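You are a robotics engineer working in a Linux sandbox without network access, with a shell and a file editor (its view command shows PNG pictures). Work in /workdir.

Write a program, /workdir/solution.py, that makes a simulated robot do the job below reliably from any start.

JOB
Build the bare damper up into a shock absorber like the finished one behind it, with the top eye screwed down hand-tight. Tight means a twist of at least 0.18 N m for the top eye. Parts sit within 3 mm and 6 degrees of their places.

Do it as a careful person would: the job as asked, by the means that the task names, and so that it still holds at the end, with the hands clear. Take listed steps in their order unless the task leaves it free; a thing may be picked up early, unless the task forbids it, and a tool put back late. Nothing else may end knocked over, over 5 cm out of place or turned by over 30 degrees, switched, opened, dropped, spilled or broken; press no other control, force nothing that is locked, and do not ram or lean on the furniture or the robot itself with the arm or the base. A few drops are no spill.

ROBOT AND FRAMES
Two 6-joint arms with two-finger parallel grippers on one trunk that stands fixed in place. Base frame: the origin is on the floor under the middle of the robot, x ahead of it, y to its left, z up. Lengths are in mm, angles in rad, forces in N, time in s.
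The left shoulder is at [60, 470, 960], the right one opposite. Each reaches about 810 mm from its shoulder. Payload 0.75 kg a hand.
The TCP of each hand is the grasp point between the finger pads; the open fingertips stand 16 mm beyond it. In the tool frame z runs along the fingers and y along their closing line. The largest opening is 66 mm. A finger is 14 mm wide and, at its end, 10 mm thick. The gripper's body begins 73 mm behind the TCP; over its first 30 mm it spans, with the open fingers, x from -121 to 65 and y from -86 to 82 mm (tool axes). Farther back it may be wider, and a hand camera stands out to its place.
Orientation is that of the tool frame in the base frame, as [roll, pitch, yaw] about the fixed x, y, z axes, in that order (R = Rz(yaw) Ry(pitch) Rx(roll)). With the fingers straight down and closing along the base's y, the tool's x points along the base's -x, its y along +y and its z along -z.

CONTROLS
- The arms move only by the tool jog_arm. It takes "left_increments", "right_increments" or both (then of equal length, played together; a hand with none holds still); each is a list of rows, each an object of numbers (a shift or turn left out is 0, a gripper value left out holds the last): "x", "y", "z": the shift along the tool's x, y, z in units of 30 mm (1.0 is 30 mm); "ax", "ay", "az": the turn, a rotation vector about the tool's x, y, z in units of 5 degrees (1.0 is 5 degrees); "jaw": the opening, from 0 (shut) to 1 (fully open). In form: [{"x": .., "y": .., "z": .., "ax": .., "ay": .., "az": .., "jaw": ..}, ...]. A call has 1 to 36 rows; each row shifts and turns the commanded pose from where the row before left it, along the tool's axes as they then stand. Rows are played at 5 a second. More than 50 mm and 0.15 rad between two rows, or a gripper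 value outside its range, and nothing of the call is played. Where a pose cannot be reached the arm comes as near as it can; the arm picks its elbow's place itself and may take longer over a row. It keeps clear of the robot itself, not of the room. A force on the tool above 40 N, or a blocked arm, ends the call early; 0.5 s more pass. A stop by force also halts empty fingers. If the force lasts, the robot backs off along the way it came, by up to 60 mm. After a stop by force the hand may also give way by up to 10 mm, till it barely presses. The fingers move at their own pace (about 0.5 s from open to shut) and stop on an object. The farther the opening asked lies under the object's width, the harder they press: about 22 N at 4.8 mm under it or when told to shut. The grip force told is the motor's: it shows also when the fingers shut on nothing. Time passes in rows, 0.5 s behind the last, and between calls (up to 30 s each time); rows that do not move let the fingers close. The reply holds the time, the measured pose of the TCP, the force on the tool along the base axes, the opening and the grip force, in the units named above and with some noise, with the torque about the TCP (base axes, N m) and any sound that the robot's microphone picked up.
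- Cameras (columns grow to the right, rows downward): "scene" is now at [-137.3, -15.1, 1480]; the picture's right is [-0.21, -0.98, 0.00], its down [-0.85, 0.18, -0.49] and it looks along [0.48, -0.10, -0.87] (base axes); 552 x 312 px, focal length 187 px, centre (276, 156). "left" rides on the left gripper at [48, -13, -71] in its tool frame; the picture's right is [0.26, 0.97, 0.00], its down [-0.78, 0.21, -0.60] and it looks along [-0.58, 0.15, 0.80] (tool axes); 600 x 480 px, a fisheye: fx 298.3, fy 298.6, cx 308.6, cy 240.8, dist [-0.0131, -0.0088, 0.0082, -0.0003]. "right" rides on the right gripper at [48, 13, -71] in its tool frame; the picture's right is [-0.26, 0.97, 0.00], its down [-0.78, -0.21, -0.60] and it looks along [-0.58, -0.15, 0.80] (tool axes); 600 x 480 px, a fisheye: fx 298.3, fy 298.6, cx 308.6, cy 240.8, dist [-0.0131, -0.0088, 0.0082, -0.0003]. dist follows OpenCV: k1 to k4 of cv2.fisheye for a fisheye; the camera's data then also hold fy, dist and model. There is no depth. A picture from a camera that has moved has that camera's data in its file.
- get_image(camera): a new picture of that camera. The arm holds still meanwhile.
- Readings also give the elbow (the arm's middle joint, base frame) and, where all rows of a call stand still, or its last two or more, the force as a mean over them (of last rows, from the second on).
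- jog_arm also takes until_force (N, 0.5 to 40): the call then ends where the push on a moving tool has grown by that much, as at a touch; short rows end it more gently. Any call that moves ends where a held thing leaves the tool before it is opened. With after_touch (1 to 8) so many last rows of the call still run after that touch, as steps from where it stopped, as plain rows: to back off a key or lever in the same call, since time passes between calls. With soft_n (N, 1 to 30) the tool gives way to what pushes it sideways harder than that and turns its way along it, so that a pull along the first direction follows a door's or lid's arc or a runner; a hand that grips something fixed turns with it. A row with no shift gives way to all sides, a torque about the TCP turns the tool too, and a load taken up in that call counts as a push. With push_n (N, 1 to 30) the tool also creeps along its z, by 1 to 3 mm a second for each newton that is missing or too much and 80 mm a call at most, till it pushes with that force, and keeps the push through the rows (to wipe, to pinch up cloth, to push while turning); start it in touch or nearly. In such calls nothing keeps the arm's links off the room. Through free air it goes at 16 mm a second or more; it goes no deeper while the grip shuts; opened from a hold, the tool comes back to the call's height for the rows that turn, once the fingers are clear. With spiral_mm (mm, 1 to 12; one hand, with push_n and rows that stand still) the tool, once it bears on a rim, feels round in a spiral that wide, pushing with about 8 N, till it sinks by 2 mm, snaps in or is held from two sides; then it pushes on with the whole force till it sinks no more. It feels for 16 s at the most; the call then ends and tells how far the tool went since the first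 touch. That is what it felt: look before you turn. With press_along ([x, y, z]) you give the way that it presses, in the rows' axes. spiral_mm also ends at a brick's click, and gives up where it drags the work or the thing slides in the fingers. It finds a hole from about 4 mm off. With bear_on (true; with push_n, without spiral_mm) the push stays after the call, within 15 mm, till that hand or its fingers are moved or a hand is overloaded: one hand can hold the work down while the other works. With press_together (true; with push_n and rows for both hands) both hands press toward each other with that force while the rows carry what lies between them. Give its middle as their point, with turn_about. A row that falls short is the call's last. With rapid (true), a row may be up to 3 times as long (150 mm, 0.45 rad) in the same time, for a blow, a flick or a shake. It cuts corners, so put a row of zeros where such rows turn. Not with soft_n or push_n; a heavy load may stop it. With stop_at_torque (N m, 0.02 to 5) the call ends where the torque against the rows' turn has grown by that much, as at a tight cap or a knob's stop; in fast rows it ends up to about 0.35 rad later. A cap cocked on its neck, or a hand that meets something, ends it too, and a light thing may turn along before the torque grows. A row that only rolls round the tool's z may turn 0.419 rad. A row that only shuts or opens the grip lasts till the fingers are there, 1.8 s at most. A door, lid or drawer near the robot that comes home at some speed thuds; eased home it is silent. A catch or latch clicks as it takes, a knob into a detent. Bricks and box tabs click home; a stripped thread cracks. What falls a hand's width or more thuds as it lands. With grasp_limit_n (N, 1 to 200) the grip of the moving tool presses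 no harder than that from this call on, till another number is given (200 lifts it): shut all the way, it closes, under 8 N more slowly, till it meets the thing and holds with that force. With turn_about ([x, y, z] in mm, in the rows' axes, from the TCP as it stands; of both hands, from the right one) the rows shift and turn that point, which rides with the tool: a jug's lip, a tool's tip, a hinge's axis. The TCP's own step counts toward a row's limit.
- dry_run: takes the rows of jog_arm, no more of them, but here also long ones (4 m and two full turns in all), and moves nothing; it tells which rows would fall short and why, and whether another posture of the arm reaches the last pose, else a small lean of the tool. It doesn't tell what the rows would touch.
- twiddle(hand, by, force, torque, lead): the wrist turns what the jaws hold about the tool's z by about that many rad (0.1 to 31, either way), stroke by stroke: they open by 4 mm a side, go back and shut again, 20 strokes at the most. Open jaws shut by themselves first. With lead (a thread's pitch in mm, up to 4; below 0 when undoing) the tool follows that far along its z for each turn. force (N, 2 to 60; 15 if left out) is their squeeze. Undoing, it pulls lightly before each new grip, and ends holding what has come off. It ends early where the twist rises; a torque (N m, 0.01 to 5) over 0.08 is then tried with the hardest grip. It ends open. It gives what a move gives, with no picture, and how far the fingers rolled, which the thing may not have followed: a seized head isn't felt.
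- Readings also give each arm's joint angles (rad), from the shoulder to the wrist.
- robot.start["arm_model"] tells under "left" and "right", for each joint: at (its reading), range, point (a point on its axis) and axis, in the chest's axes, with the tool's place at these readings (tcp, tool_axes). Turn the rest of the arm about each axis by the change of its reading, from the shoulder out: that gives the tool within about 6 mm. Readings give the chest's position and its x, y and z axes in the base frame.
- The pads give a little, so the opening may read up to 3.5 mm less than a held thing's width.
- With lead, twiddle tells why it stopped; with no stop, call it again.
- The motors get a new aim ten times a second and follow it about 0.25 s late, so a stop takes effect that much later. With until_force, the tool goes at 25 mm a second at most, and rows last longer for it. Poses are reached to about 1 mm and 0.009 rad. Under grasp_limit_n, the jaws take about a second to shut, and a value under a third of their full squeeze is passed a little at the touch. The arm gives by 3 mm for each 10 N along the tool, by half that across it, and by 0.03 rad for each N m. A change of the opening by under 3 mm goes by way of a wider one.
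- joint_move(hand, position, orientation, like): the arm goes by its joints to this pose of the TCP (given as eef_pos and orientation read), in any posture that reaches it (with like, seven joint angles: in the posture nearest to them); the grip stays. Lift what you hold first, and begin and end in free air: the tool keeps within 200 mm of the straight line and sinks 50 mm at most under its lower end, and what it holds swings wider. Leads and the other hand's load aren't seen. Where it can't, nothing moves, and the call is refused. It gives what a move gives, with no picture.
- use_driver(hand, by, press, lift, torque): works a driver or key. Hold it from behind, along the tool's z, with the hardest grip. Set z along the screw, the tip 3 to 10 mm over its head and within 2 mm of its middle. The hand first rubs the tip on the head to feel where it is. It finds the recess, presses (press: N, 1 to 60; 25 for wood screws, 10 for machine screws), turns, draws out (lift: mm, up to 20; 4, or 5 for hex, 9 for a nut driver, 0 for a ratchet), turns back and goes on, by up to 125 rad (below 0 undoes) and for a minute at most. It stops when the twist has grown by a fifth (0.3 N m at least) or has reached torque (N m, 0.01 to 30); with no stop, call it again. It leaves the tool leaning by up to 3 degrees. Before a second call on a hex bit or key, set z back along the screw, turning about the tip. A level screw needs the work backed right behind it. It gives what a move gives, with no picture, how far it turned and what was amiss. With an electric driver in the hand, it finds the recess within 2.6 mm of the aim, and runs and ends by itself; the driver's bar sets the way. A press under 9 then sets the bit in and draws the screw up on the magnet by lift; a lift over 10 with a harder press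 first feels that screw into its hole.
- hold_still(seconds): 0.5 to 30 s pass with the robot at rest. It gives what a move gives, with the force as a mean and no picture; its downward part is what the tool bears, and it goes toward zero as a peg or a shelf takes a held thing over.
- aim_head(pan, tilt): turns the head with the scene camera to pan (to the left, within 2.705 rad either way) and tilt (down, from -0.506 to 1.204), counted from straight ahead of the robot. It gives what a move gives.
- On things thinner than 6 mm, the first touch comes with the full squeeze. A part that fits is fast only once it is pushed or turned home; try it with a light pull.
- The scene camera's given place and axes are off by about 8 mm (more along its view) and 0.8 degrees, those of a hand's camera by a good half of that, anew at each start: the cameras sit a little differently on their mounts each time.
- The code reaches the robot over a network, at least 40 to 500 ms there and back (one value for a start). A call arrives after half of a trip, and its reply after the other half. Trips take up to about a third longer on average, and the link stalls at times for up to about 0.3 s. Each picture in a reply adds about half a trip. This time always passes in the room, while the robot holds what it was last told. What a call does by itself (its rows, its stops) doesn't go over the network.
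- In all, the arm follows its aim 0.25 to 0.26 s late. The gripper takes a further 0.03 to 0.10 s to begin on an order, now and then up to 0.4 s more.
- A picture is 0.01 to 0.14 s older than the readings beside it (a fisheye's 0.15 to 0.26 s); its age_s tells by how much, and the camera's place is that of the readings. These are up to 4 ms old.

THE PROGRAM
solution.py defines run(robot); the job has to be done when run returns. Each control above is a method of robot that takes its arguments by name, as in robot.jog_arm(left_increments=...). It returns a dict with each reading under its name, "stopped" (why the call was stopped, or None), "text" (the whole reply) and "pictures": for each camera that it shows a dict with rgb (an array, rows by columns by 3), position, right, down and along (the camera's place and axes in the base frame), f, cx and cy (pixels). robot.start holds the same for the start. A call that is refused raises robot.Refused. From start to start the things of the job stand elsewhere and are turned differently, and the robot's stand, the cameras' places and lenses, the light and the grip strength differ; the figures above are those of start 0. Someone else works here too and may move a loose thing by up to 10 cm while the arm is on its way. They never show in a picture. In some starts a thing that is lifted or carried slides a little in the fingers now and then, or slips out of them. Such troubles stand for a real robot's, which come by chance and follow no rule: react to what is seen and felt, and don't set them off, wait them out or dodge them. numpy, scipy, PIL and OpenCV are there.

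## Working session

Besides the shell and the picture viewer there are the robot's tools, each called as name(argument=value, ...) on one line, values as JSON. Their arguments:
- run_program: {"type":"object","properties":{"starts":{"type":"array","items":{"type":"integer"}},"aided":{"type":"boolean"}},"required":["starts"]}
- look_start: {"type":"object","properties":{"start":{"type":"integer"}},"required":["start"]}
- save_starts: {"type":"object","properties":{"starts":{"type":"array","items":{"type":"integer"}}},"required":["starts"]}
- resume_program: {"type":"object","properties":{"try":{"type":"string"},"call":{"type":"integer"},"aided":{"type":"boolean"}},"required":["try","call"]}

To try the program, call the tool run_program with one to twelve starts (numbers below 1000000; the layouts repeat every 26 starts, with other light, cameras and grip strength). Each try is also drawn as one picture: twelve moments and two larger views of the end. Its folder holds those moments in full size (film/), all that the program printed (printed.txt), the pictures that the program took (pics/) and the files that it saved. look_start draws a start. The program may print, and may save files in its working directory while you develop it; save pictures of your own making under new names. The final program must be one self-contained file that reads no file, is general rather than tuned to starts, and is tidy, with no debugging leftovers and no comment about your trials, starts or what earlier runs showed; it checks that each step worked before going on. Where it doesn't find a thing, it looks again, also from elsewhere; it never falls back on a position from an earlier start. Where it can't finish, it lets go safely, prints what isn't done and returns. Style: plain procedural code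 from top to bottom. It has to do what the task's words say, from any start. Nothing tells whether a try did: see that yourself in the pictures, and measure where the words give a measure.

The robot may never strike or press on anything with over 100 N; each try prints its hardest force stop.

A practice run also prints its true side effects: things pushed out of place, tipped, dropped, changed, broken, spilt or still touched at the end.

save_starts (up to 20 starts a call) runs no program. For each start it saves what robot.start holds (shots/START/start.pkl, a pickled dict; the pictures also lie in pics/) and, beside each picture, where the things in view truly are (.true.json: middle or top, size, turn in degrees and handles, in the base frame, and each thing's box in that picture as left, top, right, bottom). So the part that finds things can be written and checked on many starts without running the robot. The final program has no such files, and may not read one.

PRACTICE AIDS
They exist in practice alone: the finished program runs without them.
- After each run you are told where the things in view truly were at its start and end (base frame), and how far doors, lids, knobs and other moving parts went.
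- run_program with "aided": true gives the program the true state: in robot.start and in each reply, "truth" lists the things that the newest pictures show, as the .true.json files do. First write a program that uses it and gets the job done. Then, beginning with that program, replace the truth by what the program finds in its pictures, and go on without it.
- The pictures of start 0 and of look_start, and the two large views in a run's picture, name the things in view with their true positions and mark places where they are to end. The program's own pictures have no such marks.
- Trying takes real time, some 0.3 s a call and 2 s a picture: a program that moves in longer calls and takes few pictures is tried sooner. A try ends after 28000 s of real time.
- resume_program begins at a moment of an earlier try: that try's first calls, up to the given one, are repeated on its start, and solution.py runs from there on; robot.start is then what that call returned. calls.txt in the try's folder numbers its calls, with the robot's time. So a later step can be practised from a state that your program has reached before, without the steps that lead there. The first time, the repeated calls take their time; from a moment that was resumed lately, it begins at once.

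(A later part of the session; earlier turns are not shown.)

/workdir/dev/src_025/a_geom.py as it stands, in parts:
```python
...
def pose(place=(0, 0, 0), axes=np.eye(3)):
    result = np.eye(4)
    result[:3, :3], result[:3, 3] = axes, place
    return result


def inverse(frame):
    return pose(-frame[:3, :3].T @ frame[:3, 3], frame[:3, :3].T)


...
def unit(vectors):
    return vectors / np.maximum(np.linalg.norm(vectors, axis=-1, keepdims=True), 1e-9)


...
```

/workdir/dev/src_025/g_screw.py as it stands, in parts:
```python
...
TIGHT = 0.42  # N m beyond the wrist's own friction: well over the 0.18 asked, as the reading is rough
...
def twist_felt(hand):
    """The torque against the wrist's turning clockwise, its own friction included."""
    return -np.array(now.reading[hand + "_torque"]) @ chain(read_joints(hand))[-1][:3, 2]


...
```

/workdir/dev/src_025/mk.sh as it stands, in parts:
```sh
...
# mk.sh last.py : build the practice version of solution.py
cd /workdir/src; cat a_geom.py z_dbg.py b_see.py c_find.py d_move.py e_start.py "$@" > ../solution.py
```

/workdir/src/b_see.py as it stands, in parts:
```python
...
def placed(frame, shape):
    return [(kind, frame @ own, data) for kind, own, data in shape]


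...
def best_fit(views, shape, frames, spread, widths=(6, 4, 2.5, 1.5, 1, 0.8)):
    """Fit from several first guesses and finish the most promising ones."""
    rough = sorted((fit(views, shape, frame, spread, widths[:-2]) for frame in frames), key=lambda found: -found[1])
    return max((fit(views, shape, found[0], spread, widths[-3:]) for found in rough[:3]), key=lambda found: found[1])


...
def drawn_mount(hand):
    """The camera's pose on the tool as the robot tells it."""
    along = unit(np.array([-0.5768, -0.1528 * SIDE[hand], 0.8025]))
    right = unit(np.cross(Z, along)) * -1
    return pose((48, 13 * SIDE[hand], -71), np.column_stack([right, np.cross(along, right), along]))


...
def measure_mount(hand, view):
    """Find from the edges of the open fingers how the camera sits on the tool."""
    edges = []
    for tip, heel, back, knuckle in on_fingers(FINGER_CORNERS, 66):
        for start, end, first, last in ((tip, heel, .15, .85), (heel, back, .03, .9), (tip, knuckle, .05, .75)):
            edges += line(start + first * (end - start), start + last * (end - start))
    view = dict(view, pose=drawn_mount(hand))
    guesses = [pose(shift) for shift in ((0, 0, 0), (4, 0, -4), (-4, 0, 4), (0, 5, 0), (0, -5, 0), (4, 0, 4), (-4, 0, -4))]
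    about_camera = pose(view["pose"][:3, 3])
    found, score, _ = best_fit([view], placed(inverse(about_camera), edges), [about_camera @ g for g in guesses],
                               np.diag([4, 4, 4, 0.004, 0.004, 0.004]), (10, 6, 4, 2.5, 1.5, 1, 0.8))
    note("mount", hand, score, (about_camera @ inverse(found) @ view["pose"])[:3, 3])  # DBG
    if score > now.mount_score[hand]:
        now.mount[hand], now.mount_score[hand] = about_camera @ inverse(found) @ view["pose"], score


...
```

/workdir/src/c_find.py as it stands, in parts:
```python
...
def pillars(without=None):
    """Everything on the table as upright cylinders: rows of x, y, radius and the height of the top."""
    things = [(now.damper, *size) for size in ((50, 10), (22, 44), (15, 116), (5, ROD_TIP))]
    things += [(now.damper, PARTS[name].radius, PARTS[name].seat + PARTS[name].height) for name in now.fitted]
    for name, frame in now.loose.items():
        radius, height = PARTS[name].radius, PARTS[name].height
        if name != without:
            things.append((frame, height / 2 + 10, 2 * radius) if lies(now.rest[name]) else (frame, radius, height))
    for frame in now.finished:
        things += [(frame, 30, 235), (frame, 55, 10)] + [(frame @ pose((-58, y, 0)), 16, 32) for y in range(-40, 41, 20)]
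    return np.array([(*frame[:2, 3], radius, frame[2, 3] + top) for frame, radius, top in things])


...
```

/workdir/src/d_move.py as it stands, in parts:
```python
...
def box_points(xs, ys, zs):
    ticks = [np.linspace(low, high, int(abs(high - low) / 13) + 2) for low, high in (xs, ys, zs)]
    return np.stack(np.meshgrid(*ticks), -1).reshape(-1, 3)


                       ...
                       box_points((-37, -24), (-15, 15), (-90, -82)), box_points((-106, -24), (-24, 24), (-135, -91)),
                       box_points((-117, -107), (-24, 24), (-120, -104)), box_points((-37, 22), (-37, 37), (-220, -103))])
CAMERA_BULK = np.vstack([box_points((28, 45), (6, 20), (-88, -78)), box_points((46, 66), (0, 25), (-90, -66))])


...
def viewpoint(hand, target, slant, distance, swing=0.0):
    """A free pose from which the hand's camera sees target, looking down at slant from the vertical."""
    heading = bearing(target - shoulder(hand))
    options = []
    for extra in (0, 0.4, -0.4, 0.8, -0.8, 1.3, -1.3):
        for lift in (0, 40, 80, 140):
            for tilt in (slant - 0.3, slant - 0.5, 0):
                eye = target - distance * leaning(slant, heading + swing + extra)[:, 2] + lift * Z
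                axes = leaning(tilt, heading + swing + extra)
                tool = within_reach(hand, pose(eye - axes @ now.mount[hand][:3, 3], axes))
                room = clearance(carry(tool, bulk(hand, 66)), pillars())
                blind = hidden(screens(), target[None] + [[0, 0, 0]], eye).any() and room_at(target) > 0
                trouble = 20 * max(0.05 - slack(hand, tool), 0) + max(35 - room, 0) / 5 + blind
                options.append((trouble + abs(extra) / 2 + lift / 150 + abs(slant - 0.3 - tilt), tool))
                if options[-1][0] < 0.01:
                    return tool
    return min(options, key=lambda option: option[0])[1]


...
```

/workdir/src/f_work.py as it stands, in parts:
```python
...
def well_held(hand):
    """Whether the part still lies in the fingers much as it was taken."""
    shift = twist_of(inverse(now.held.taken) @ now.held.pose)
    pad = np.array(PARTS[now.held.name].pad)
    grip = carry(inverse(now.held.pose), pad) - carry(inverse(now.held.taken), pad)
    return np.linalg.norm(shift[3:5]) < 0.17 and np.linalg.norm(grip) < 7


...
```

```bash
cd /workdir/src && cat f_work.py g_screw.py h_run.py z_dbg.py fin.py
```

```text
# ---------------------------------------------------------------- taking a part

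def find_again(name):
    """Look for a part around where it was last seen and then all over, from several places and with both hands."""
    middle = now.damper[:3, 3]
    last = np.r_[now.last_seen.get(name, middle)[:2], TABLE]
    views = []
    for place, slant, distance, swing, span in ((last, 0.4, 330, 0, 150), (last, 0.55, 330, 0.9, 220),
                                                (middle, 0.5, 400, -0.9, 380)):
        for hand in sorted(SIDE, key=lambda hand: np.linalg.norm(place - shoulder(hand))):
            travel(hand, viewpoint(hand, place, slant, distance, swing), 66)
            views.append(look(hand))
            sight_damper(views[-1])
            if locate(name, views, place, span):
                return
    if not locate(name, views, middle, 380, least=0.6):
        raise Unfinished(f"the {name} is not to be seen")


def look_closely(hand, name):
    """Correct the pose of a loose part from just above it. False if it, or one beside it, is not as it was."""
    view, before = look(hand), dict(now.loose)
    for other, frame in before.items():
        rest, near = now.rest[other], np.linalg.norm(frame[:2, 3] - before[name][:2, 3]) < 150
        if other == name or near and in_sight(view, frame @ rest, other) > 0.9:
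            headings = HEADINGS[other] if other == "spring" and not lies(rest) else (0,)
            found, score = fit_part(other, [view], frame, rest, headings)
            note("close look", other, twist_of(inverse(frame) @ found) * DEG, score)  # DBG
            match = other == name and score < 0.55 and best_match(name, [view], frame[:3, 3], 45)
            if score < (0.42 if other == name else 0.25) or match and lies(match[1]) != lies(rest):
                forget(other)
            elif other == name:
                now.loose[name] = found
    return len(now.loose) == len(before)


def pick(hand, name, planned):
    """Grip a loose part in about the planned tool pose. True if the hand then holds it."""
    part, expected = PARTS[name], now.loose[name]
    on_table, round_about = expected[2, 3] < TABLE + 20, name != "top eye" and not lies(now.rest[name])
    travel(hand, raised(planned, part.height - part.tips + 45), grip_gap(name))
    for height in (part.height - part.tips + 8, 6):
        if on_table and not look_closely(hand, name):
            return False
        frame = pose(now.loose[name][:3, 3], expected[:3, :3]) if round_about else now.loose[name]
        tool = frame @ inverse(expected) @ planned
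        glide(hand, raised(tool, height))
    glide(hand, tool, 3, free=False)
    set_fingers(hand, 0)
    note("gripped", name, opening(hand), now.reading[hand + "_gripper_force"])  # DBG
    if not holds(hand, name):
        set_fingers(hand, grip_gap(name))
        forget(name)
        return False
    centred = inverse(tool_pose(hand)) @ now.loose.pop(name)
    centred[1, 3] = 0
    now.held = SimpleNamespace(name=name, hand=hand, taken=centred @ now.rest[name], pose=centred @ now.rest[name])
    if on_table and not (lies(now.rest[name]) and name in now.stood):
        now.stood[name] = frame[:3, 3]
    if not on_table:
        draw_off(hand)
    return True


def all_round(place):
    return [pose(place, turn(heading * Z)) for heading in ALL_ROUND]


def put_down(rest, frames):
    """Set the held part on the table with this rest, in the handiest of these frames."""
    name, hand = now.held.name, now.held.hand
    grip = now.held.pose if name in FALLEN else now.held.taken
    tool = setting_pose(hand, name, grip, rest, frames)[1]
    frame = tool @ grip @ inverse(rest)
    travel(hand, raised(tool, 35))
    if name in FALLEN:
        look_at_held(hand)
        tool = frame @ rest @ inverse(now.held.pose)
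    glide(hand, raised(tool, 8))
    glide(hand, raised(tool, -2), 3, free=False)
    now.held, now.loose[name], now.rest[name] = None, frame, rest
    set_fingers(hand, grip_gap(name))


def stand_up(name):
    """Stand up a fallen part; where that is awkward, first lay it in a handier direction. False if no hand can."""
    raising = lying_grips(name, (0.55, 0.65, 0.8))
    turning = lying_grips(name, (-0.7, -0.35, 0, 0.35, 0.7), (-0.6, 0, 0.6) if name == "top eye" else (0,))
    for reluctance in (6, 40):
        frame, rest = now.loose[name], now.rest[name]
        spots = all_round(frame[:3, 3]) + all_round(now.stood.get(name, frame[:3, 3]))
        direct, *later = moving_plans(name, [frame] + spots, raising, STANDING, spots)
        least = min(plan.cost for plan in later)
        handy = [spot for spot, plan in zip(spots, later) if plan.cost <= least + 2]
        detour = moving_plans(name, [frame], turning, rest, handy)[0]
        note("=== stand up", name, direct.cost, direct.hand, detour.cost, detour.hand, least)  # DBG
        if min(direct.cost, detour.cost + least) == np.inf:
            return False
        plan, goal = direct, (STANDING, spots)
        if direct.cost > detour.cost + least + reluctance:
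            plan, goal = detour, (rest, handy)
        if pick(plan.hand, name, plan.tool):
            put_down(*goal)
        if plan is direct or name not in now.loose:
            break
    return True


def shift_aside(name):
    """Move a standing part to a free place near the damper. False if no hand can."""
    places = carry(now.damper, np.array([(x, y, 0) for x in (-40, 50, 140) for y in (-180, -115, -50, 50, 115, 170)]))
    frames = [frame for place in places if room_at(place) > 65 for frame in all_round(place)[::3]]
    if lies(now.rest[name]) or not frames:
        return False
    headings = np.arange(4) * np.pi / 2 if name == "top eye" else ALL_ROUND[::2]
    grips = [holding_pose(name, np.zeros(3), tilt, heading) for tilt in (0, 0.4, 0.7, 0.82) for heading in headings]
    plan = moving_plans(name, [now.loose[name]], grips, STANDING, frames)[0]
    note("=== shift aside", name, plan.cost, plan.hand)  # DBG
    if plan.cost < np.inf and pick(plan.hand, name, plan.tool):
        put_down(STANDING, frames)
    return plan.cost < np.inf


def take(name):
    """Find a part and grip it upright, making room for that where needed. Gives the hand and the grip's tilt."""
    for _ in range(8):
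        for other in 2 * list(PARTS):
            if other not in now.loose and other not in now.fitted:
                find_again(other)
        place = now.loose[name][:3, 3]
        nearest = sorted(now.loose, key=lambda other: np.linalg.norm(now.loose[other][:3, 3] - place))
        if lies(now.rest[name]):
            possible = stand_up(name)
        else:
            plan = fitting_plan(name)
            possible = plan.cost < np.inf
            note("=== plan", name, plan.cost, plan.hand, np.degrees(plan.tilt), np.degrees(bearing(-plan.tool[:, 0])))  # DBG
            if possible and pick(plan.hand, name, plan.tool):
                return plan.hand, plan.tilt
        if not possible and not any(shift_aside(other) for other in nearest[:2]):
            raise Unfinished(f"no hand gets at the {name}")
    raise Unfinished(f"the fingers do not get hold of the {name}")


def look_at_held(hand):
    """Measure how the part lies in the fingers; it swings most easily about their closing line. Gives the view."""
    name, before = now.held.name, now.held.pose
    view = look(hand)
    tool, pad = view["pose"] @ inverse(now.mount[hand]), pose(PARTS[name].pad)
    pivot, to_part = (inverse(before) @ pad)[:3, 3], before[:3, :3].T
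    spread = [np.r_[to_part @ shift, 0, 0, 0] for shift in np.diag([3, 0.7, 3])]
    spread += [np.r_[np.cross(pivot, to_part @ swing), to_part @ swing] for swing in np.diag([0.015, 0.06, 0.015])]
    spread += [np.r_[0, 0, 0, 0, 0, 0.15 if name == "spring" else 0.02]]
    best_merit = 0.3
    for swing in (0, 0.2, -0.2):
        guess = tool @ pad @ pose(axes=turn(swing * Y)) @ inverse(pad) @ before
        found, score, _ = fit([view], SHAPES[name], guess, np.array(spread).T, (10, 7, 5, 3, 2, 1.5, 1, 0.8))
        merit = score - 0.5 * np.linalg.norm(twist_of(inverse(tool @ before) @ found)[3:5])
        if merit > best_merit:
            best_merit, now.held.pose = merit, inverse(tool) @ found
    overlay(view, SHAPES[name], tool @ now.held.pose)  # DBG
    note("in hand", name, twist_of(inverse(before) @ now.held.pose) * DEG, now.held.pose[:3, 3], best_merit, opening(hand))  # DBG
    view["screens"] = placed(tool @ now.held.pose, post(PARTS[name].radius + 1, 0, PARTS[name].height, "core"))
    return view


# ---------------------------------------------------------------- putting a part on

def foot_height(hand):
    return held_frame(hand)[2, 3] - TABLE


def off_axis(hand):
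    return np.linalg.norm(held_frame(hand)[:2, 3] - now.damper[:2, 3])


def over_rod(hand, height, ahead=0.0):
    """The tool pose that has the held part upright on the damper's axis, its foot at this height.

    ahead shifts the part away from the wrist.
    """
    axes = held_frame(hand)[:3, :3]
    foot = now.damper[:3, 3] + height * Z + ahead * unit(np.cross(tool_pose(hand)[:3, 1], Z))
    return leaned(hand, pose(foot, turn(np.cross(axes[:, 2], Z)) @ axes) @ inverse(now.held.pose), foot)


def lowest_foot(hand):
    """How far down the held part can be carried before it is seated or the rod would meet the gripper."""
    rod = pillars()[3:4]
    heights = np.arange(PARTS[now.held.name].seat, ROD_TIP, 2)
    return next(height for height in heights if clearance(carry(over_rod(hand, height), HAND_BULK), rod) > 5)


def aim(hand, height, ahead=0.0):
    """Bring the held part's foot down to this height over the damper, again if need be, till it is well met."""
    allowance = np.zeros(3)
    for tolerance, gain in ((1.0, 0.3), (1.3, 0.7), (1.6, 0.7), (2, 0)):
        glide(hand, pose(allowance) @ over_rod(hand, height + 10, ahead))
        target = over_rod(hand, height, ahead)
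        glide(hand, pose(allowance) @ target)
        miss = (held_frame(hand) - target @ now.held.pose)[:3, 3] * [1, 1, 0]
        note("aimed", miss)  # DBG
        if abs(miss @ target[:3, 1]) < tolerance and np.linalg.norm(miss) < tolerance + 0.8:
            return
        allowance -= gain * miss


def where(hand, tag):  # DBG
    f = held_frame(hand); away = unit(np.cross(tool_pose(hand)[:3, 1], Z)); R = np.array([away, np.cross(Z, away), Z])  # DBG
    note("   ", tag, "foot", R @ (f[:3, 3] - now.damper[:3, 3]), "tip", np.degrees(-R @ f[:3, 2])[:2], "F", R @ now.reading[hand + "_contact_force"])  # DBG


def wiggle_down(hand, height, ahead=0.0, swings=(0.016, 0.016)):
    """Sink slowly till the held part's foot would be at this height, while the wrist swings it round a little."""
    start = now.command[hand]
    way = joints_for(hand, over_rod(hand, height, ahead)) - read_joints(hand)
    shares = np.linspace(0, 1, 35)[1:, None]
    phases, fading = np.arange(len(shares)) * np.pi / 3, np.minimum(np.minimum(shares, 1 - shares) * 8, 1)
    postures = start + shares * way
    postures[:, 3:5] += fading * swings * np.column_stack([np.cos(phases), np.sin(phases)])
    follow(hand, list(postures), 25)


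def well_held(hand):
    """Whether the part still lies in the fingers much as it was taken."""
    shift = twist_of(inverse(now.held.taken) @ now.held.pose)
    pad = np.array(PARTS[now.held.name].pad)
    grip = carry(inverse(now.held.pose), pad) - carry(inverse(now.held.taken), pad)
    return np.linalg.norm(shift[3:5]) < 0.17 and np.linalg.norm(grip) < 7


def enter(hand, name):
    """Work the held part over the edge that it has to pass. True if it went in."""
    part = PARTS[name]
    if name == "top eye":
        aim(hand, part.gate + 3, -1.5)
        where(hand, "aim")  # DBG
        wiggle_down(hand, part.gate - 3, -1.5, (0.01, 0.004))
        if foot_height(hand) > part.gate - 2:
            wiggle_down(hand, part.gate - 5, 1.5, (0.014, 0.006))
    else:
        aim(hand, part.gate + 3)
    where(hand, "aim")  # DBG
    for _ in range(2):
        wiggle_down(hand, part.gate - 10)
        where(hand, "wiggled")  # DBG
        look_at_held(hand)
        where(hand, "seen")  # DBG
        if off_axis(hand) > 3.5 or held_frame(hand)[2, 2] < np.cos(0.16):
            return False
        if foot_height(hand) < part.gate - 6:
            break
    return foot_height(hand) < part.gate - 4.5


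def carry_down(hand):
    """Lower the held part along the damper, a stretch at a time, and feel for the way where it sticks."""
    goal = lowest_foot(hand)
    while foot_height(hand) > goal + 4:
        before = foot_height(hand)
        aimed = max(before - 22, goal - 2)
        glide(hand, over_rod(hand, aimed), 4, free=False)
        where(hand, "down")  # DBG
        if foot_height(hand) > aimed + 6:
            wiggle_down(hand, max(aimed, foot_height(hand) - 8))
            look_at_held(hand)
            where(hand, "felt")  # DBG
            if foot_height(hand) > max(before - 3, goal + 4):
                return False
    return True


def draw_off(hand):
    """Lift the held part till it is over the edge that it has to pass."""
    glide(hand, raised(tool_pose(hand), PARTS[now.held.name].gate + 18 - foot_height(hand)), free=False)
    if now.adrift[hand]:
        anchor(hand)


def put_on(hand, name, tilt):
    """Thread the held part onto the damper and carry it down as far as the hand can. True if that worked."""
    travel(hand, hover_pose(hand, name, tilt)[1])
    sight_damper(look_at_held(hand))
    for _ in range(4):
        if not well_held(hand):
            break
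        if name == "collar":
            glide(hand, over_rod(hand, PARTS[name].gate + 19), 8)
            sight_damper(look_at_held(hand))
        if (name == "spring" or enter(hand, name)) and carry_down(hand):
            return True
        draw_off(hand)
        sight_damper(look_at_held(hand))
    return False


def put_back():
    """Stand the held part where it last stood on the table."""
    hand = now.held.hand
    if off_axis(hand) < 15:
        glide(hand, raised(tool_pose(hand), max(ROD_TIP + 18 - foot_height(hand), 0)), free=False)
    put_down(STANDING, all_round(now.stood[now.held.name]))


def let_go(hand):
    """Open the fingers and lift them clear of the rod."""
    name, now.held = now.held.name, None
    set_fingers(hand, grip_gap(name))
    tool = tool_pose(hand)
    glide(hand, raised(tool, max(TABLE + ROD_TIP + 45 - tool[2, 3], 45)), 12, free=False)


def seated(frame, height):
    """Whether a pose, counted from the damper's, is upright on its axis at this height."""
    return abs(frame[2, 3] - height - 0.7) < 3 and np.hypot(*frame[:2, 3]) < 3.5 and frame[2, 2] > np.cos(0.08)


def find_on_damper(hand, name, height):
    """Look at the damper from the side for a part that should be at this height.

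    Gives its pose counted from the damper's, or None if it is not on it.
    """
    part, best, best_score = PARTS[name], None, 0.45
    upright = [now.damper @ pose(height * Z, turn(heading * Z)) for heading in HEADINGS.get(name, (0,))]
    higher = [raised(frame, rise) for frame in upright for rise in np.arange(9, part.gate - height + 6, 9)]
    for swing in (0, 0.7, -0.7):
        now.fitted[name] = pose(height * Z)
        travel(hand, viewpoint(hand, now.damper[:3, 3] + (height / 2 + 50) * Z, 0.85, 200, swing), 66)
        del now.fitted[name]
        view = look(hand)
        view["screens"] = placed(upright[0], post(part.radius + 1, 0, part.height, "core"))
        sight_damper(view)
        view["screens"] = placed(now.damper, DAMPER)
        for guesses, tilt, handicap in ((upright, 0.02, 0), (higher, 0.1, 0.03)):
            found, score, _ = best_fit([view], SHAPES[name], guesses, np.diag([1, 1, 4, tilt, tilt, 0.25]))
            note("seat", name, twist_of(inverse(now.damper) @ found) * DEG, score)  # DBG
            if guesses is upright: overlay(view, SHAPES[name], found)  # DBG
            if score - handicap > best_score:
                best, best_score = inverse(now.damper) @ found, score - handicap
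        if best_score > 0.52 and seated(best, height):
            break
    return best


def install(name):
    """Bring a part to its place on the damper, and see that it is there."""
    for _ in range(6):
        try:
            hand, tilt = take(name)
            if not put_on(hand, name, tilt):
                put_back()
                continue
            now.last_seen[name] = held_frame(hand)[:3, 3]
            let_go(hand)
        except Lost as loss:
            print(loss)
            hand = loss.hand
            if np.linalg.norm(now.last_seen[name][:2] - now.damper[:2, 3]) > 25:
                continue
        frame = find_on_damper(hand, name, PARTS[name].seat)
        if frame is not None and seated(frame, PARTS[name].seat):
            now.fitted[name] = frame
            return
        if frame is not None:
            now.loose[name], now.rest[name] = now.damper @ frame, STANDING
    raise Unfinished(f"the {name} does not go onto the damper")


# ---------------------------------------------------------------- screwing the top eye down

EYE_HOME = PARTS["cap"].seat + PARTS["cap"].height
TIGHT = 0.42  # N m beyond the wrist's own friction: well over the 0.18 asked, as the reading is rough
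STROKE_END = 1.6  # the wrist's angle where a stroke ends


def around_eye(hand, heading, rise=0):
    """The tool pose with the fingers upright on either side of the top eye's ring."""
    foot = now.damper[:3, 3] + (EYE_HOME + 3 + rise) * Z
    return leaned(hand, holding_pose("top eye", foot, 0, heading), foot + 32 * Z)


def roll(hand, angle, step, sink=0, **options):
    """Turn the wrist alone, while the hand sinks a little. True if it went all the way."""
    start = now.command[hand]
    lower = start + joints_for(hand, raised(tool_pose(hand), -sink)) - read_joints(hand)
    postures = np.linspace(lower, lower + [0, 0, 0, 0, 0, angle], int(abs(angle) / step) + 2)
    frames = [chain(joints)[-1] for joints in (start, *postures[1:])]
    now.command[hand] = postures[-1]
    rows = [row(twist_of(inverse(first) @ second)) for first, second in zip(frames, frames[1:])]
    return jog(hand, rows + [row()] * 3, **options)


def twist_felt(hand):
    """The torque against the wrist's turning clockwise, its own friction included."""
    return -np.array(now.reading[hand + "_torque"]) @ chain(read_joints(hand))[-1][:3, 2]


def tighten(hand, friction):
    """Turn on by small steps. True once the twist is that of a tight eye."""
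    for step in range(16):
        roll(hand, 0.05, 0.06)
        note("  tighten", read_joints(hand)[5], twist_felt(hand), friction, opening(hand))  # DBG
        if twist_felt(hand) - friction > TIGHT:
            return True
        if step > 3 and twist_felt(hand) - friction < 0.1:
            break
    return False


def grip_eye(hand):
    """Lower the open fingers round the top eye and shut them on its flat sides. True if they hold it so."""
    for _ in range(3):
        if now.adrift[hand]:
            glide(hand, raised(tool_pose(hand), 12), free=False)
            anchor(hand)
        heading = bearing(-tool_pose(hand)[:, 0])
        miss = tool_pose(hand)[:3, 3] - around_eye(hand, heading)[:3, 3]
        if np.hypot(*miss[:2]) > 2.5 or abs(miss[2]) > 5:
            glide(hand, around_eye(hand, heading, 10))
            glide(hand, around_eye(hand, heading), 3)
        set_fingers(hand, 0)
        say(hand, "shut")  # DBG
        width = opening(hand)
        if 16 < width < 25:
            return True
        set_fingers(hand, 56)
        if width < 16:
            break
        roll(hand, -np.sign(read_joints(hand)[5]) * np.pi / 2, 0.4)
    return False


def turn_eye(hand, way, strokes):
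    """Turn the top eye by half turns, down (way 1) or up (way -1), and lift the hand off it.

    Gives the number of strokes after which it was tight, or 0.
    """
    eye = now.damper @ now.fitted["top eye"]
    heading = min(bearing(eye[:, 0]) + np.array([0, np.pi]),
                  key=lambda heading: abs(joints_for(hand, around_eye(hand, heading))[5] + way))
    travel(hand, around_eye(hand, heading, 35), 56)
    roll(hand, -0.1, 0.2)
    roll(hand, 0.1, 0.06)
    friction, tight_after = max(twist_felt(hand), 0.08), 0
    note("friction", twist_felt(hand))  # DBG
    for stroke in range(1, strokes + 1):
        if not grip_eye(hand):
            break
        angle = way * STROKE_END - read_joints(hand)[5]
        if way > 0:
            ran = roll(hand, angle, 0.15, sink=2 if stroke == 1 else 0.6, stop_at_torque=0.22)
            say(hand, "turn")  # DBG
            if (not ran or twist_felt(hand) - friction > 0.2) and tighten(hand, friction):
                tight_after = stroke
        else:
            roll(hand, angle, 0.15, sink=-0.6)
        set_fingers(hand, 56)
        if tight_after:
            break
        if way * read_joints(hand)[5] > 0.3:
            roll(hand, -way * np.pi, 0.4)
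    glide(hand, raised(tool_pose(hand), 45), 12, free=False)
    return tight_after


def screw_down():
    """Screw the top eye down till it is tight, and see that it then sits on the cap."""
    hand = min(SIDE, key=lambda hand: np.linalg.norm(now.damper[:3, 3] - shoulder(hand) - now.errors[hand][6:9]))
    for _ in range(3):
        strokes = turn_eye(hand, 1, 16)
        frame = find_on_damper(hand, "top eye", EYE_HOME)
        if frame is None:
            install("top eye")
            continue
        now.fitted["top eye"] = frame
        if strokes and seated(frame, EYE_HOME):
            return
        if strokes:
            print("The top eye is stuck before it is down; it is undone and started anew.")
            turn_eye(hand, -1, strokes + 1)
    raise Unfinished("the top eye does not get tight on the cap")


# ---------------------------------------------------------------- the job

def clear_hands():
    """Put down what is still held, and take both hands away from the work."""
    try:
        if now.held:
            put_back()
    except (Unfinished, now.robot.Refused) as trouble:
        print("The part in the hand was not put back:", trouble)
    for hand in SIDE:
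        if now.damper is not None and not now.held:
            park(hand)


def run(robot):
    begin(robot)
    to_do = [f"fit the {name}" for name in PARTS] + ["screw the top eye down"]
    try:
        survey()
        for name in PARTS:
            checkpoint(name)  # DBG
            install(name)
            to_do.pop(0)
        checkpoint("screw")  # DBG
        screw_down()
        print("The shock absorber is built and its top eye is tight.")
    except (Unfinished, robot.Refused) as trouble:
        print(f"Stopped, as {trouble}. Not done: {', '.join(to_do)}.")
    finally:  # DBG
        dump()  # DBG
    clear_hands()
import pickle, time, os  # DBG
np.set_printoptions(precision=2, suppress=True, linewidth=170)  # DBG
DEG = np.array([1, 1, 1, 57.3, 57.3, 57.3])  # DBG
VIEWS = []; LOG = open('log.txt', 'w') if __name__ != 'builtins' else None  # DBG
def note(*a):  # DBG
    print("%5.1f" % getattr(now, "reading", {}).get("clock", 0), *[("%.2f" % v if isinstance(v, (float, np.floating)) else v) for v in a], file=LOG, flush=True)  # DBG
def keep_view(view):  # DBG
    view["n"] = len(VIEWS); view["marks"] = []; view["opening"] = opening(view["hand"]) if "hand" in view else 0; VIEWS.append(view)  # DBG
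    view["mount"] = now.mount.get(view.get("hand"))  # DBG
    view["state"] = {k: pickle.loads(pickle.dumps(getattr(now, k))) for k in ("damper", "fitted", "loose", "held", "errors", "doubt", "finished") if hasattr(now, k)}  # DBG
    note("picture", view["n"], view.get("hand"))  # DBG
def overlay(view, shape, frame):  # DBG
    eye = carry(inverse(frame), view["pose"][:3, 3]); P = outline(shape, eye)[0]; P = P[~hidden(shape, P, eye)]  # DBG
    view.get("marks", []).append(project(view, carry(inverse(view["pose"]) @ frame, P)).astype(np.float32))  # DBG
def dump():  # DBG
    pickle.dump([{k: v for k, v in w.items() if k not in ("soft", "cues", "free")} for w in VIEWS], open("views.pkl", "wb"))  # DBG
def extras(r):  # DBG
    return {k: v for k, v in r.items() if not any(w in k for w in ("eef_pos", "orientation", "left_", "right_", "chest", "head pan", "text", "pictures", "clock", "stopped", "truth", "joints allow", "taken"))}  # DBG
class Counted:  # DBG
    def __init__(s, robot, n=0): s.robot, s.n, s.start, s.Refused = robot, n, robot.start, robot.Refused  # DBG
    def __getattr__(s, name):  # DBG
        def call(**kw):  # DBG
            s.n += 1; r = getattr(s.robot, name)(**kw)  # DBG
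            if r.get("truth") and name == "get_image": note("  truth", [(t["name"].split()[-1], t["centre"], t["yaw"], t["tilt"]) for t in r["truth"] if t["name"].endswith(WATCH[0])])  # DBG
            if "heard" in r: note("  HEARD", r["heard"])  # DBG
            return r  # DBG
        return call  # DBG
WATCH = ["top eye"]  # DBG
def checkpoint(tag):  # DBG
    note("checkpoint", tag, "call", now.robot.n)  # DBG
    if tag in PARTS: WATCH[0] = tag  # DBG
    pickle.dump((now.robot.n, {k: v for k, v in vars(now).items() if k not in ("robot", "views")}), open("state_%s.pkl" % tag.split()[-1], "wb"))  # DBG
def restore(robot, path):  # DBG
    n, state = pickle.load(open(path, "rb")); vars(now).update(state); now.robot = Counted(robot, n)  # DBG
VERBOSE = False  # DBG
"""Build the final solution.py: no debugging lines."""
import re, ast
parts = "a_geom b_see c_find d_move e_start f_work g_screw h_run".split()
text = "".join(open(f"/workdir/src/{p}.py").read().rstrip("\n") + "\n\n\n" for p in parts)
text = "\n".join(l for l in text.split("\n") if not l.rstrip().endswith("# DBG"))
text = re.sub(r"\n{4,}", "\n\n\n", text).rstrip("\n") + "\n"
tree = ast.parse(text)
open("/workdir/solution.py", "w").write(text)
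names = [n.name for n in tree.body if isinstance(n, (ast.FunctionDef, ast.ClassDef))]
names += [t.id for n in tree.body if isinstance(n, ast.Assign) for tt in n.targets for t in ast.walk(tt) if isinstance(t, ast.Name)]
print("unused:", [n for n in names if len(re.findall(r"\b%s\b" % n, text)) < 2 and n != "run"])
print("long:", [(i + 1, len(l)) for i, l in enumerate(text.split("\n")) if len(l) > 120], "lines", text.count("\n"))
import builtins, symtable
top = symtable.symtable(text, "s", "exec"); known = {s.get_name() for s in top.get_symbols() if s.is_assigned() or s.is_imported() or s.is_namespace()} | set(dir(builtins))
def walk(t):
    for s in t.get_symbols():
        if s.is_global() and s.get_name() not in known: print("undefined", s.get_name(), "in", t.get_name())
    for c in t.get_children(): walk(c)
walk(top)
for f in ast.walk(tree):
    if isinstance(f, ast.FunctionDef):
        st = {n.id for n in ast.walk(f) if isinstance(n, ast.Name) and isinstance(n.ctx, ast.Store)} | {a.arg for a in f.args.args}
        ld = {n.id for n in ast.walk(f) if isinstance(n, ast.Name) and isinstance(n.ctx, ast.Load)}
        if st - ld - {"_"}: print("unused local", f.name, st - ld - {"_"})
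```

```bash
cd /workdir/src && cp -r /workdir/src /workdir/dev/src_028 && python3 - <<'E'
import re
def sub(f,a,b,n=1):
    t=open(f).read(); assert t.count(a)>=1,(f,a); 
    if n==1: assert t.count(a)==1,(f,a,t.count(a))
    open(f,'w').write(t.replace(a,b))
sub('b_see.py','''    guesses = [pose(shift) for shift in ((0, 0, 0), (4, 0, -4), (-4, 0, 4), (0, 5, 0), (0, -5, 0), (4, 0, 4), (-4, 0, -4))]
    about_camera = pose(view["pose"][:3, 3])
    found, score, _ = best_fit([view], placed(inverse(about_camera), edges), [about_camera @ g for g in guesses],
''','''    about_camera = pose(view["pose"][:3, 3])
    shifts = ((0, 0, 0), (4, 0, -4), (-4, 0, 4), (0, 5, 0), (0, -5, 0), (4, 0, 4), (-4, 0, -4))
    guesses = [about_camera @ pose(shift) for shift in shifts]
    found, score, _ = best_fit([view], placed(inverse(about_camera), edges), guesses,
''')
sub('b_see.py','right = unit(np.cross(Z, along)) * -1','right = unit(np.cross(along, Z))')
sub('c_find.py','''        things += [(frame, 30, 235), (frame, 55, 10)] + [(frame @ pose((-58, y, 0)), 16, 32) for y in range(-40, 41, 20)]
''','''        things += [(frame, 30, 235), (frame, 55, 10)]
        things += [(frame @ pose((-58, y, 0)), 16, 32) for y in range(-40, 41, 20)]
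''')
sub('d_move.py','''                       box_points((-117, -107), (-24, 24), (-120, -104)), box_points((-37, 22), (-37, 37), (-220, -103))])
''','''                       box_points((-117, -107), (-24, 24), (-120, -104)),
                       box_points((-37, 22), (-37, 37), (-220, -103))])
''')
sub('d_move.py','target[None] + [[0, 0, 0]]','target[None]')
sub('f_work.py','def well_held(hand):','def well_held():')
sub('f_work.py','if not well_held(hand):','if not well_held():')
sub('f_work.py','''    for _ in range(6):
        try:''','''    for _ in range(8):
        try:''')
sub('f_work.py','''            print(loss)
''','''            print(f"Looking again, as {loss}.")
''')
sub('g_screw.py','''        if twist_felt(hand) - friction > TIGHT:
            return True
        if step > 3 and twist_felt(hand) - friction < 0.1:
''','''        twist = twist_felt(hand) - friction
        if twist > TIGHT:
            print(f"The top eye stands a twist of {twist:.2f} N m.")
            return True
        if step > 3 and twist < 0.1:
''')
E
python3 fin.py; cat dev/../../dev/sum.py 2>/dev/null | head -5; cat ../dev/sum.py
```

```text
unused: []
long: [] lines 1531
import re,sys,os
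for r in sys.argv[1:]:
    if not os.path.exists(r+'/log.txt'): continue
    t=open(r+'/log.txt').read(); out=[]
    for name in ("collar","bump stop","spring","cap","top eye"):
        if 'checkpoint '+name not in t: continue
        seg=t.split('checkpoint '+name)[1].split('checkpoint')[0]
        p=re.findall(r'=== plan .*? ([\d.]+) (left|right) ([\d.]+)',seg) or [('0','-','0')]; w=re.findall(r'gripped .*? ([\d.]+) ',seg) or ['-']
        out.append('%s p%d c%.0f %s%d w%s a%d w%d f%d%s'%(name[:3],len(p),float(p[-1][0]),p[-1][1][0],float(p[-1][2]),w[-1][:2],seg.count('aimed'),seg.count('wiggled'),seg.count('felt'),' LOST'*seg.count('left the tool')+' THUD'*seg.count('thud')))
    s=t.split('checkpoint screw')[-1]; tw=re.findall(r'tighten \S+ (\S+) (\S+)',s)
    print(r.split('/')[-1][9:].ljust(4),' | '.join(out),'| strokes',s.count(' shut '),'tw',tw[-1:] , 'fr',s.count('friction'), set(re.findall(r'HEARD (.*)',t)) or '')
```

```bash
cd /workdir && ls runs | tail -30; ls runs/028_start44* ; python3 dev/sum.py runs/028_start44*; grep -n "=== \|HEARD\|checkpoint" runs/028_start44*/log.txt | head -50
```

```text
025_start13
025_start14
025_start15
025_start17
025_start2
025_start3
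025_start5
025_start6
025_start8
026_start0
026_start13
026_start14
026_start3
026_start5
026_start8
027_start32
027_start38
027_start40
028_start27
028_start30
028_start33
028_start35
028_start36
028_start42
028_start44
028_start45
028_start46
028_start47
028_start48
028_start49
calls.txt
film
film.png
log.txt
pics
printed.txt
solution.py
state_cap.pkl
state_collar.pkl
state_eye.pkl
state_screw.pkl
state_spring.pkl
state_stop.pkl
views.pkl
44   col p1 c2 r32 w49 a4 w1 f0 | bum p2 c1 r22 w24 a2 w2 f1 | spr p1 c1 l12 w48 a0 w0 f0 | cap p2 c1 r22 w49 a2 w1 f0 LOST | top p1 c1 l0 w20 a1 w2 f0 | strokes 9 tw [('0.55', '0.11')] fr 1 
49: 86.0 checkpoint collar call 24
50: 86.0 === plan collar 1.81 right 32.00 107.44
87:179.5 checkpoint bump stop call 52
88:179.5 === plan bump stop 1.31 right 22.00 -83.45
102:202.8 === plan bump stop 1.41 right 22.00 -83.54
142:288.5 checkpoint spring call 86
143:288.5 === plan spring 0.78 left 12.00 -40.96
171:353.1 checkpoint cap call 107
172:353.1 === plan cap 1.48 left 22.00 -120.61
189:397.0 === plan cap 1.31 right 22.00 -156.37
218:461.0 checkpoint top eye call 142
219:461.0 === plan top eye 0.57 left 0.00 41.08
253:537.5 checkpoint screw call 165
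```

```bash
cd /workdir && sed -n 87,142p runs/028_start44/log.txt | cut -c1-200
```

```text
179.5 checkpoint bump stop call 52
179.5 === plan bump stop 1.31 right 22.00 -83.45
179.5   route right 875 47.63
188.8   truth [('stop', [287.0, -193.0, 741.0], -117.0, 0)]
188.8 picture 15 right
188.8 close look bump stop [-0.33  1.93  0.58  0.    0.    0.1 ] 0.74
192.7   truth [('stop', [331.0, -256.0, 741.0], -120.0, 0)]
192.7 picture 16 right
192.7 close look bump stop [-0.45  0.18  0.    0.    0.    0.  ] 0.00
192.7   route right 875 67.70
202.8   truth [('stop', [331.0, -256.0, 741.0], -120.0, 0)]
202.8 picture 17 right
202.8 damper right 0.00 [0. 0. 0. 0. 0. 0.]
202.8   candidate bump stop False [ 341.54 -258.58  729.92] 0.46 1.00 0.80
202.8   candidate bump stop True [ 340.44 -258.4   729.46] 11.29 1.00 0.55
202.8 === plan bump stop 1.41 right 22.00 -83.54
202.8   route right 875 97.11
212.0   truth [('stop', [331.0, -256.0, 741.0], -120.0, 0)]
212.0 picture 18 right
212.0 close look bump stop [-2.83 -0.91  1.46  0.    0.    2.87] 0.77
215.9   truth [('stop', [331.0, -256.0, 741.0], -120.0, 0)]
215.9 picture 19 right
215.9 close look bump stop [0.43 0.39 0.62 0.   0.   1.65] 0.74
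222.6 gripped bump stop 24.40 33.40
222.6   route right 975 33.06
233.9   truth [('stop', [334.0, 52.0, 959.0], 26.0, 1)]
233.9 picture 20 right
233.9 in hand bump stop [ 0.03 -1.01 -1.84 -2.9  -0.02  0.03] [ 7.92 -0.01 24.45] 0.61 24.60
233.9 damper right 0.67 [-0.82  0.36 -0.48  0.12  0.1   0.33]
239.4 aimed [ 0.84 -0.64 -0.  ]
243.8 aimed [-0.92 -0.89 -0.  ]
243.8     aim foot [ -1.22   0.4  193.68] tip [-0.42  0.28] F [ 8.17  0.83 -1.2 ]
251.7     wiggled foot [  1.05  -0.29 190.92] tip [0.61 0.22] F [ 3.87 -0.64  3.  ]
251.7   truth [('stop', [331.0, 51.0, 930.0], 25.0, 2)]
251.7 picture 21 right
251.7 in hand bump stop [-0.03 -0.28 -0.15 -0.37 -0.02  0.04] [ 7.7  -0.04 24.69] 0.62 24.60
251.7     seen foot [  1.33  -0.32 190.77] tip [0.98 0.24] F [ 3.87 -0.64  3.  ]
260.3     wiggled foot [ -0.5   -0.58 187.05] tip [ 0.48 -0.1 ] F [-7.47 -1.32 -0.5 ]
260.3   truth [('stop', [330.0, 50.0, 927.0], 25.0, 3)]
260.3 picture 22 right
260.3 in hand bump stop [ 0.04  0.14  0.06  0.01 -0.02  0.05] [ 7.81 -0.   24.59] 0.63 24.60
260.3     seen foot [ -0.64  -0.54 187.1 ] tip [ 0.47 -0.08] F [-7.47 -1.32 -0.5 ]
264.1     down foot [ -0.69  -0.41 164.36] tip [-0.16 -0.09] F [-6.88  0.94  0.5 ]
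266.6     down foot [ -0.46  -0.31 150.8 ] tip [ 0.07 -0.12] F [-4.1  -0.39 10.2 ]
274.5   truth [('stop', [330.0, 50.0, 880.0], 25.0, 3)]
274.5 picture 23 right
274.5 in hand bump stop [ 0.11  1.4   0.79  5.09 -0.47  0.02] [ 8.88  0.14 23.4 ] 0.48 24.60
274.5     felt foot [ -2.12  -0.31 141.55] tip [-5.13  0.78] F [-2.09 -0.34  8.8 ]
279.3     down foot [ -1.49   0.4  119.74] tip [-0.32 -0.07] F [ 9.44  0.05 -2.4 ]
284.7   route right 975 34.17
288.5   truth [('stop', [330.0, 50.0, 856.0], 25.0, 0)]
288.5 picture 24 right
288.5 damper right 0.66 [ 0.7   0.48  0.94  0.1  -0.08  0.2 ]
288.5 seat bump stop [ -0.82  -0.87 117.     0.67  -0.5   -0.16] 0.80
288.5 seat bump stop [ -0.92  -1.05 117.27   0.98  -0.6    0.1 ] 0.79
288.5 checkpoint spring call 86
```

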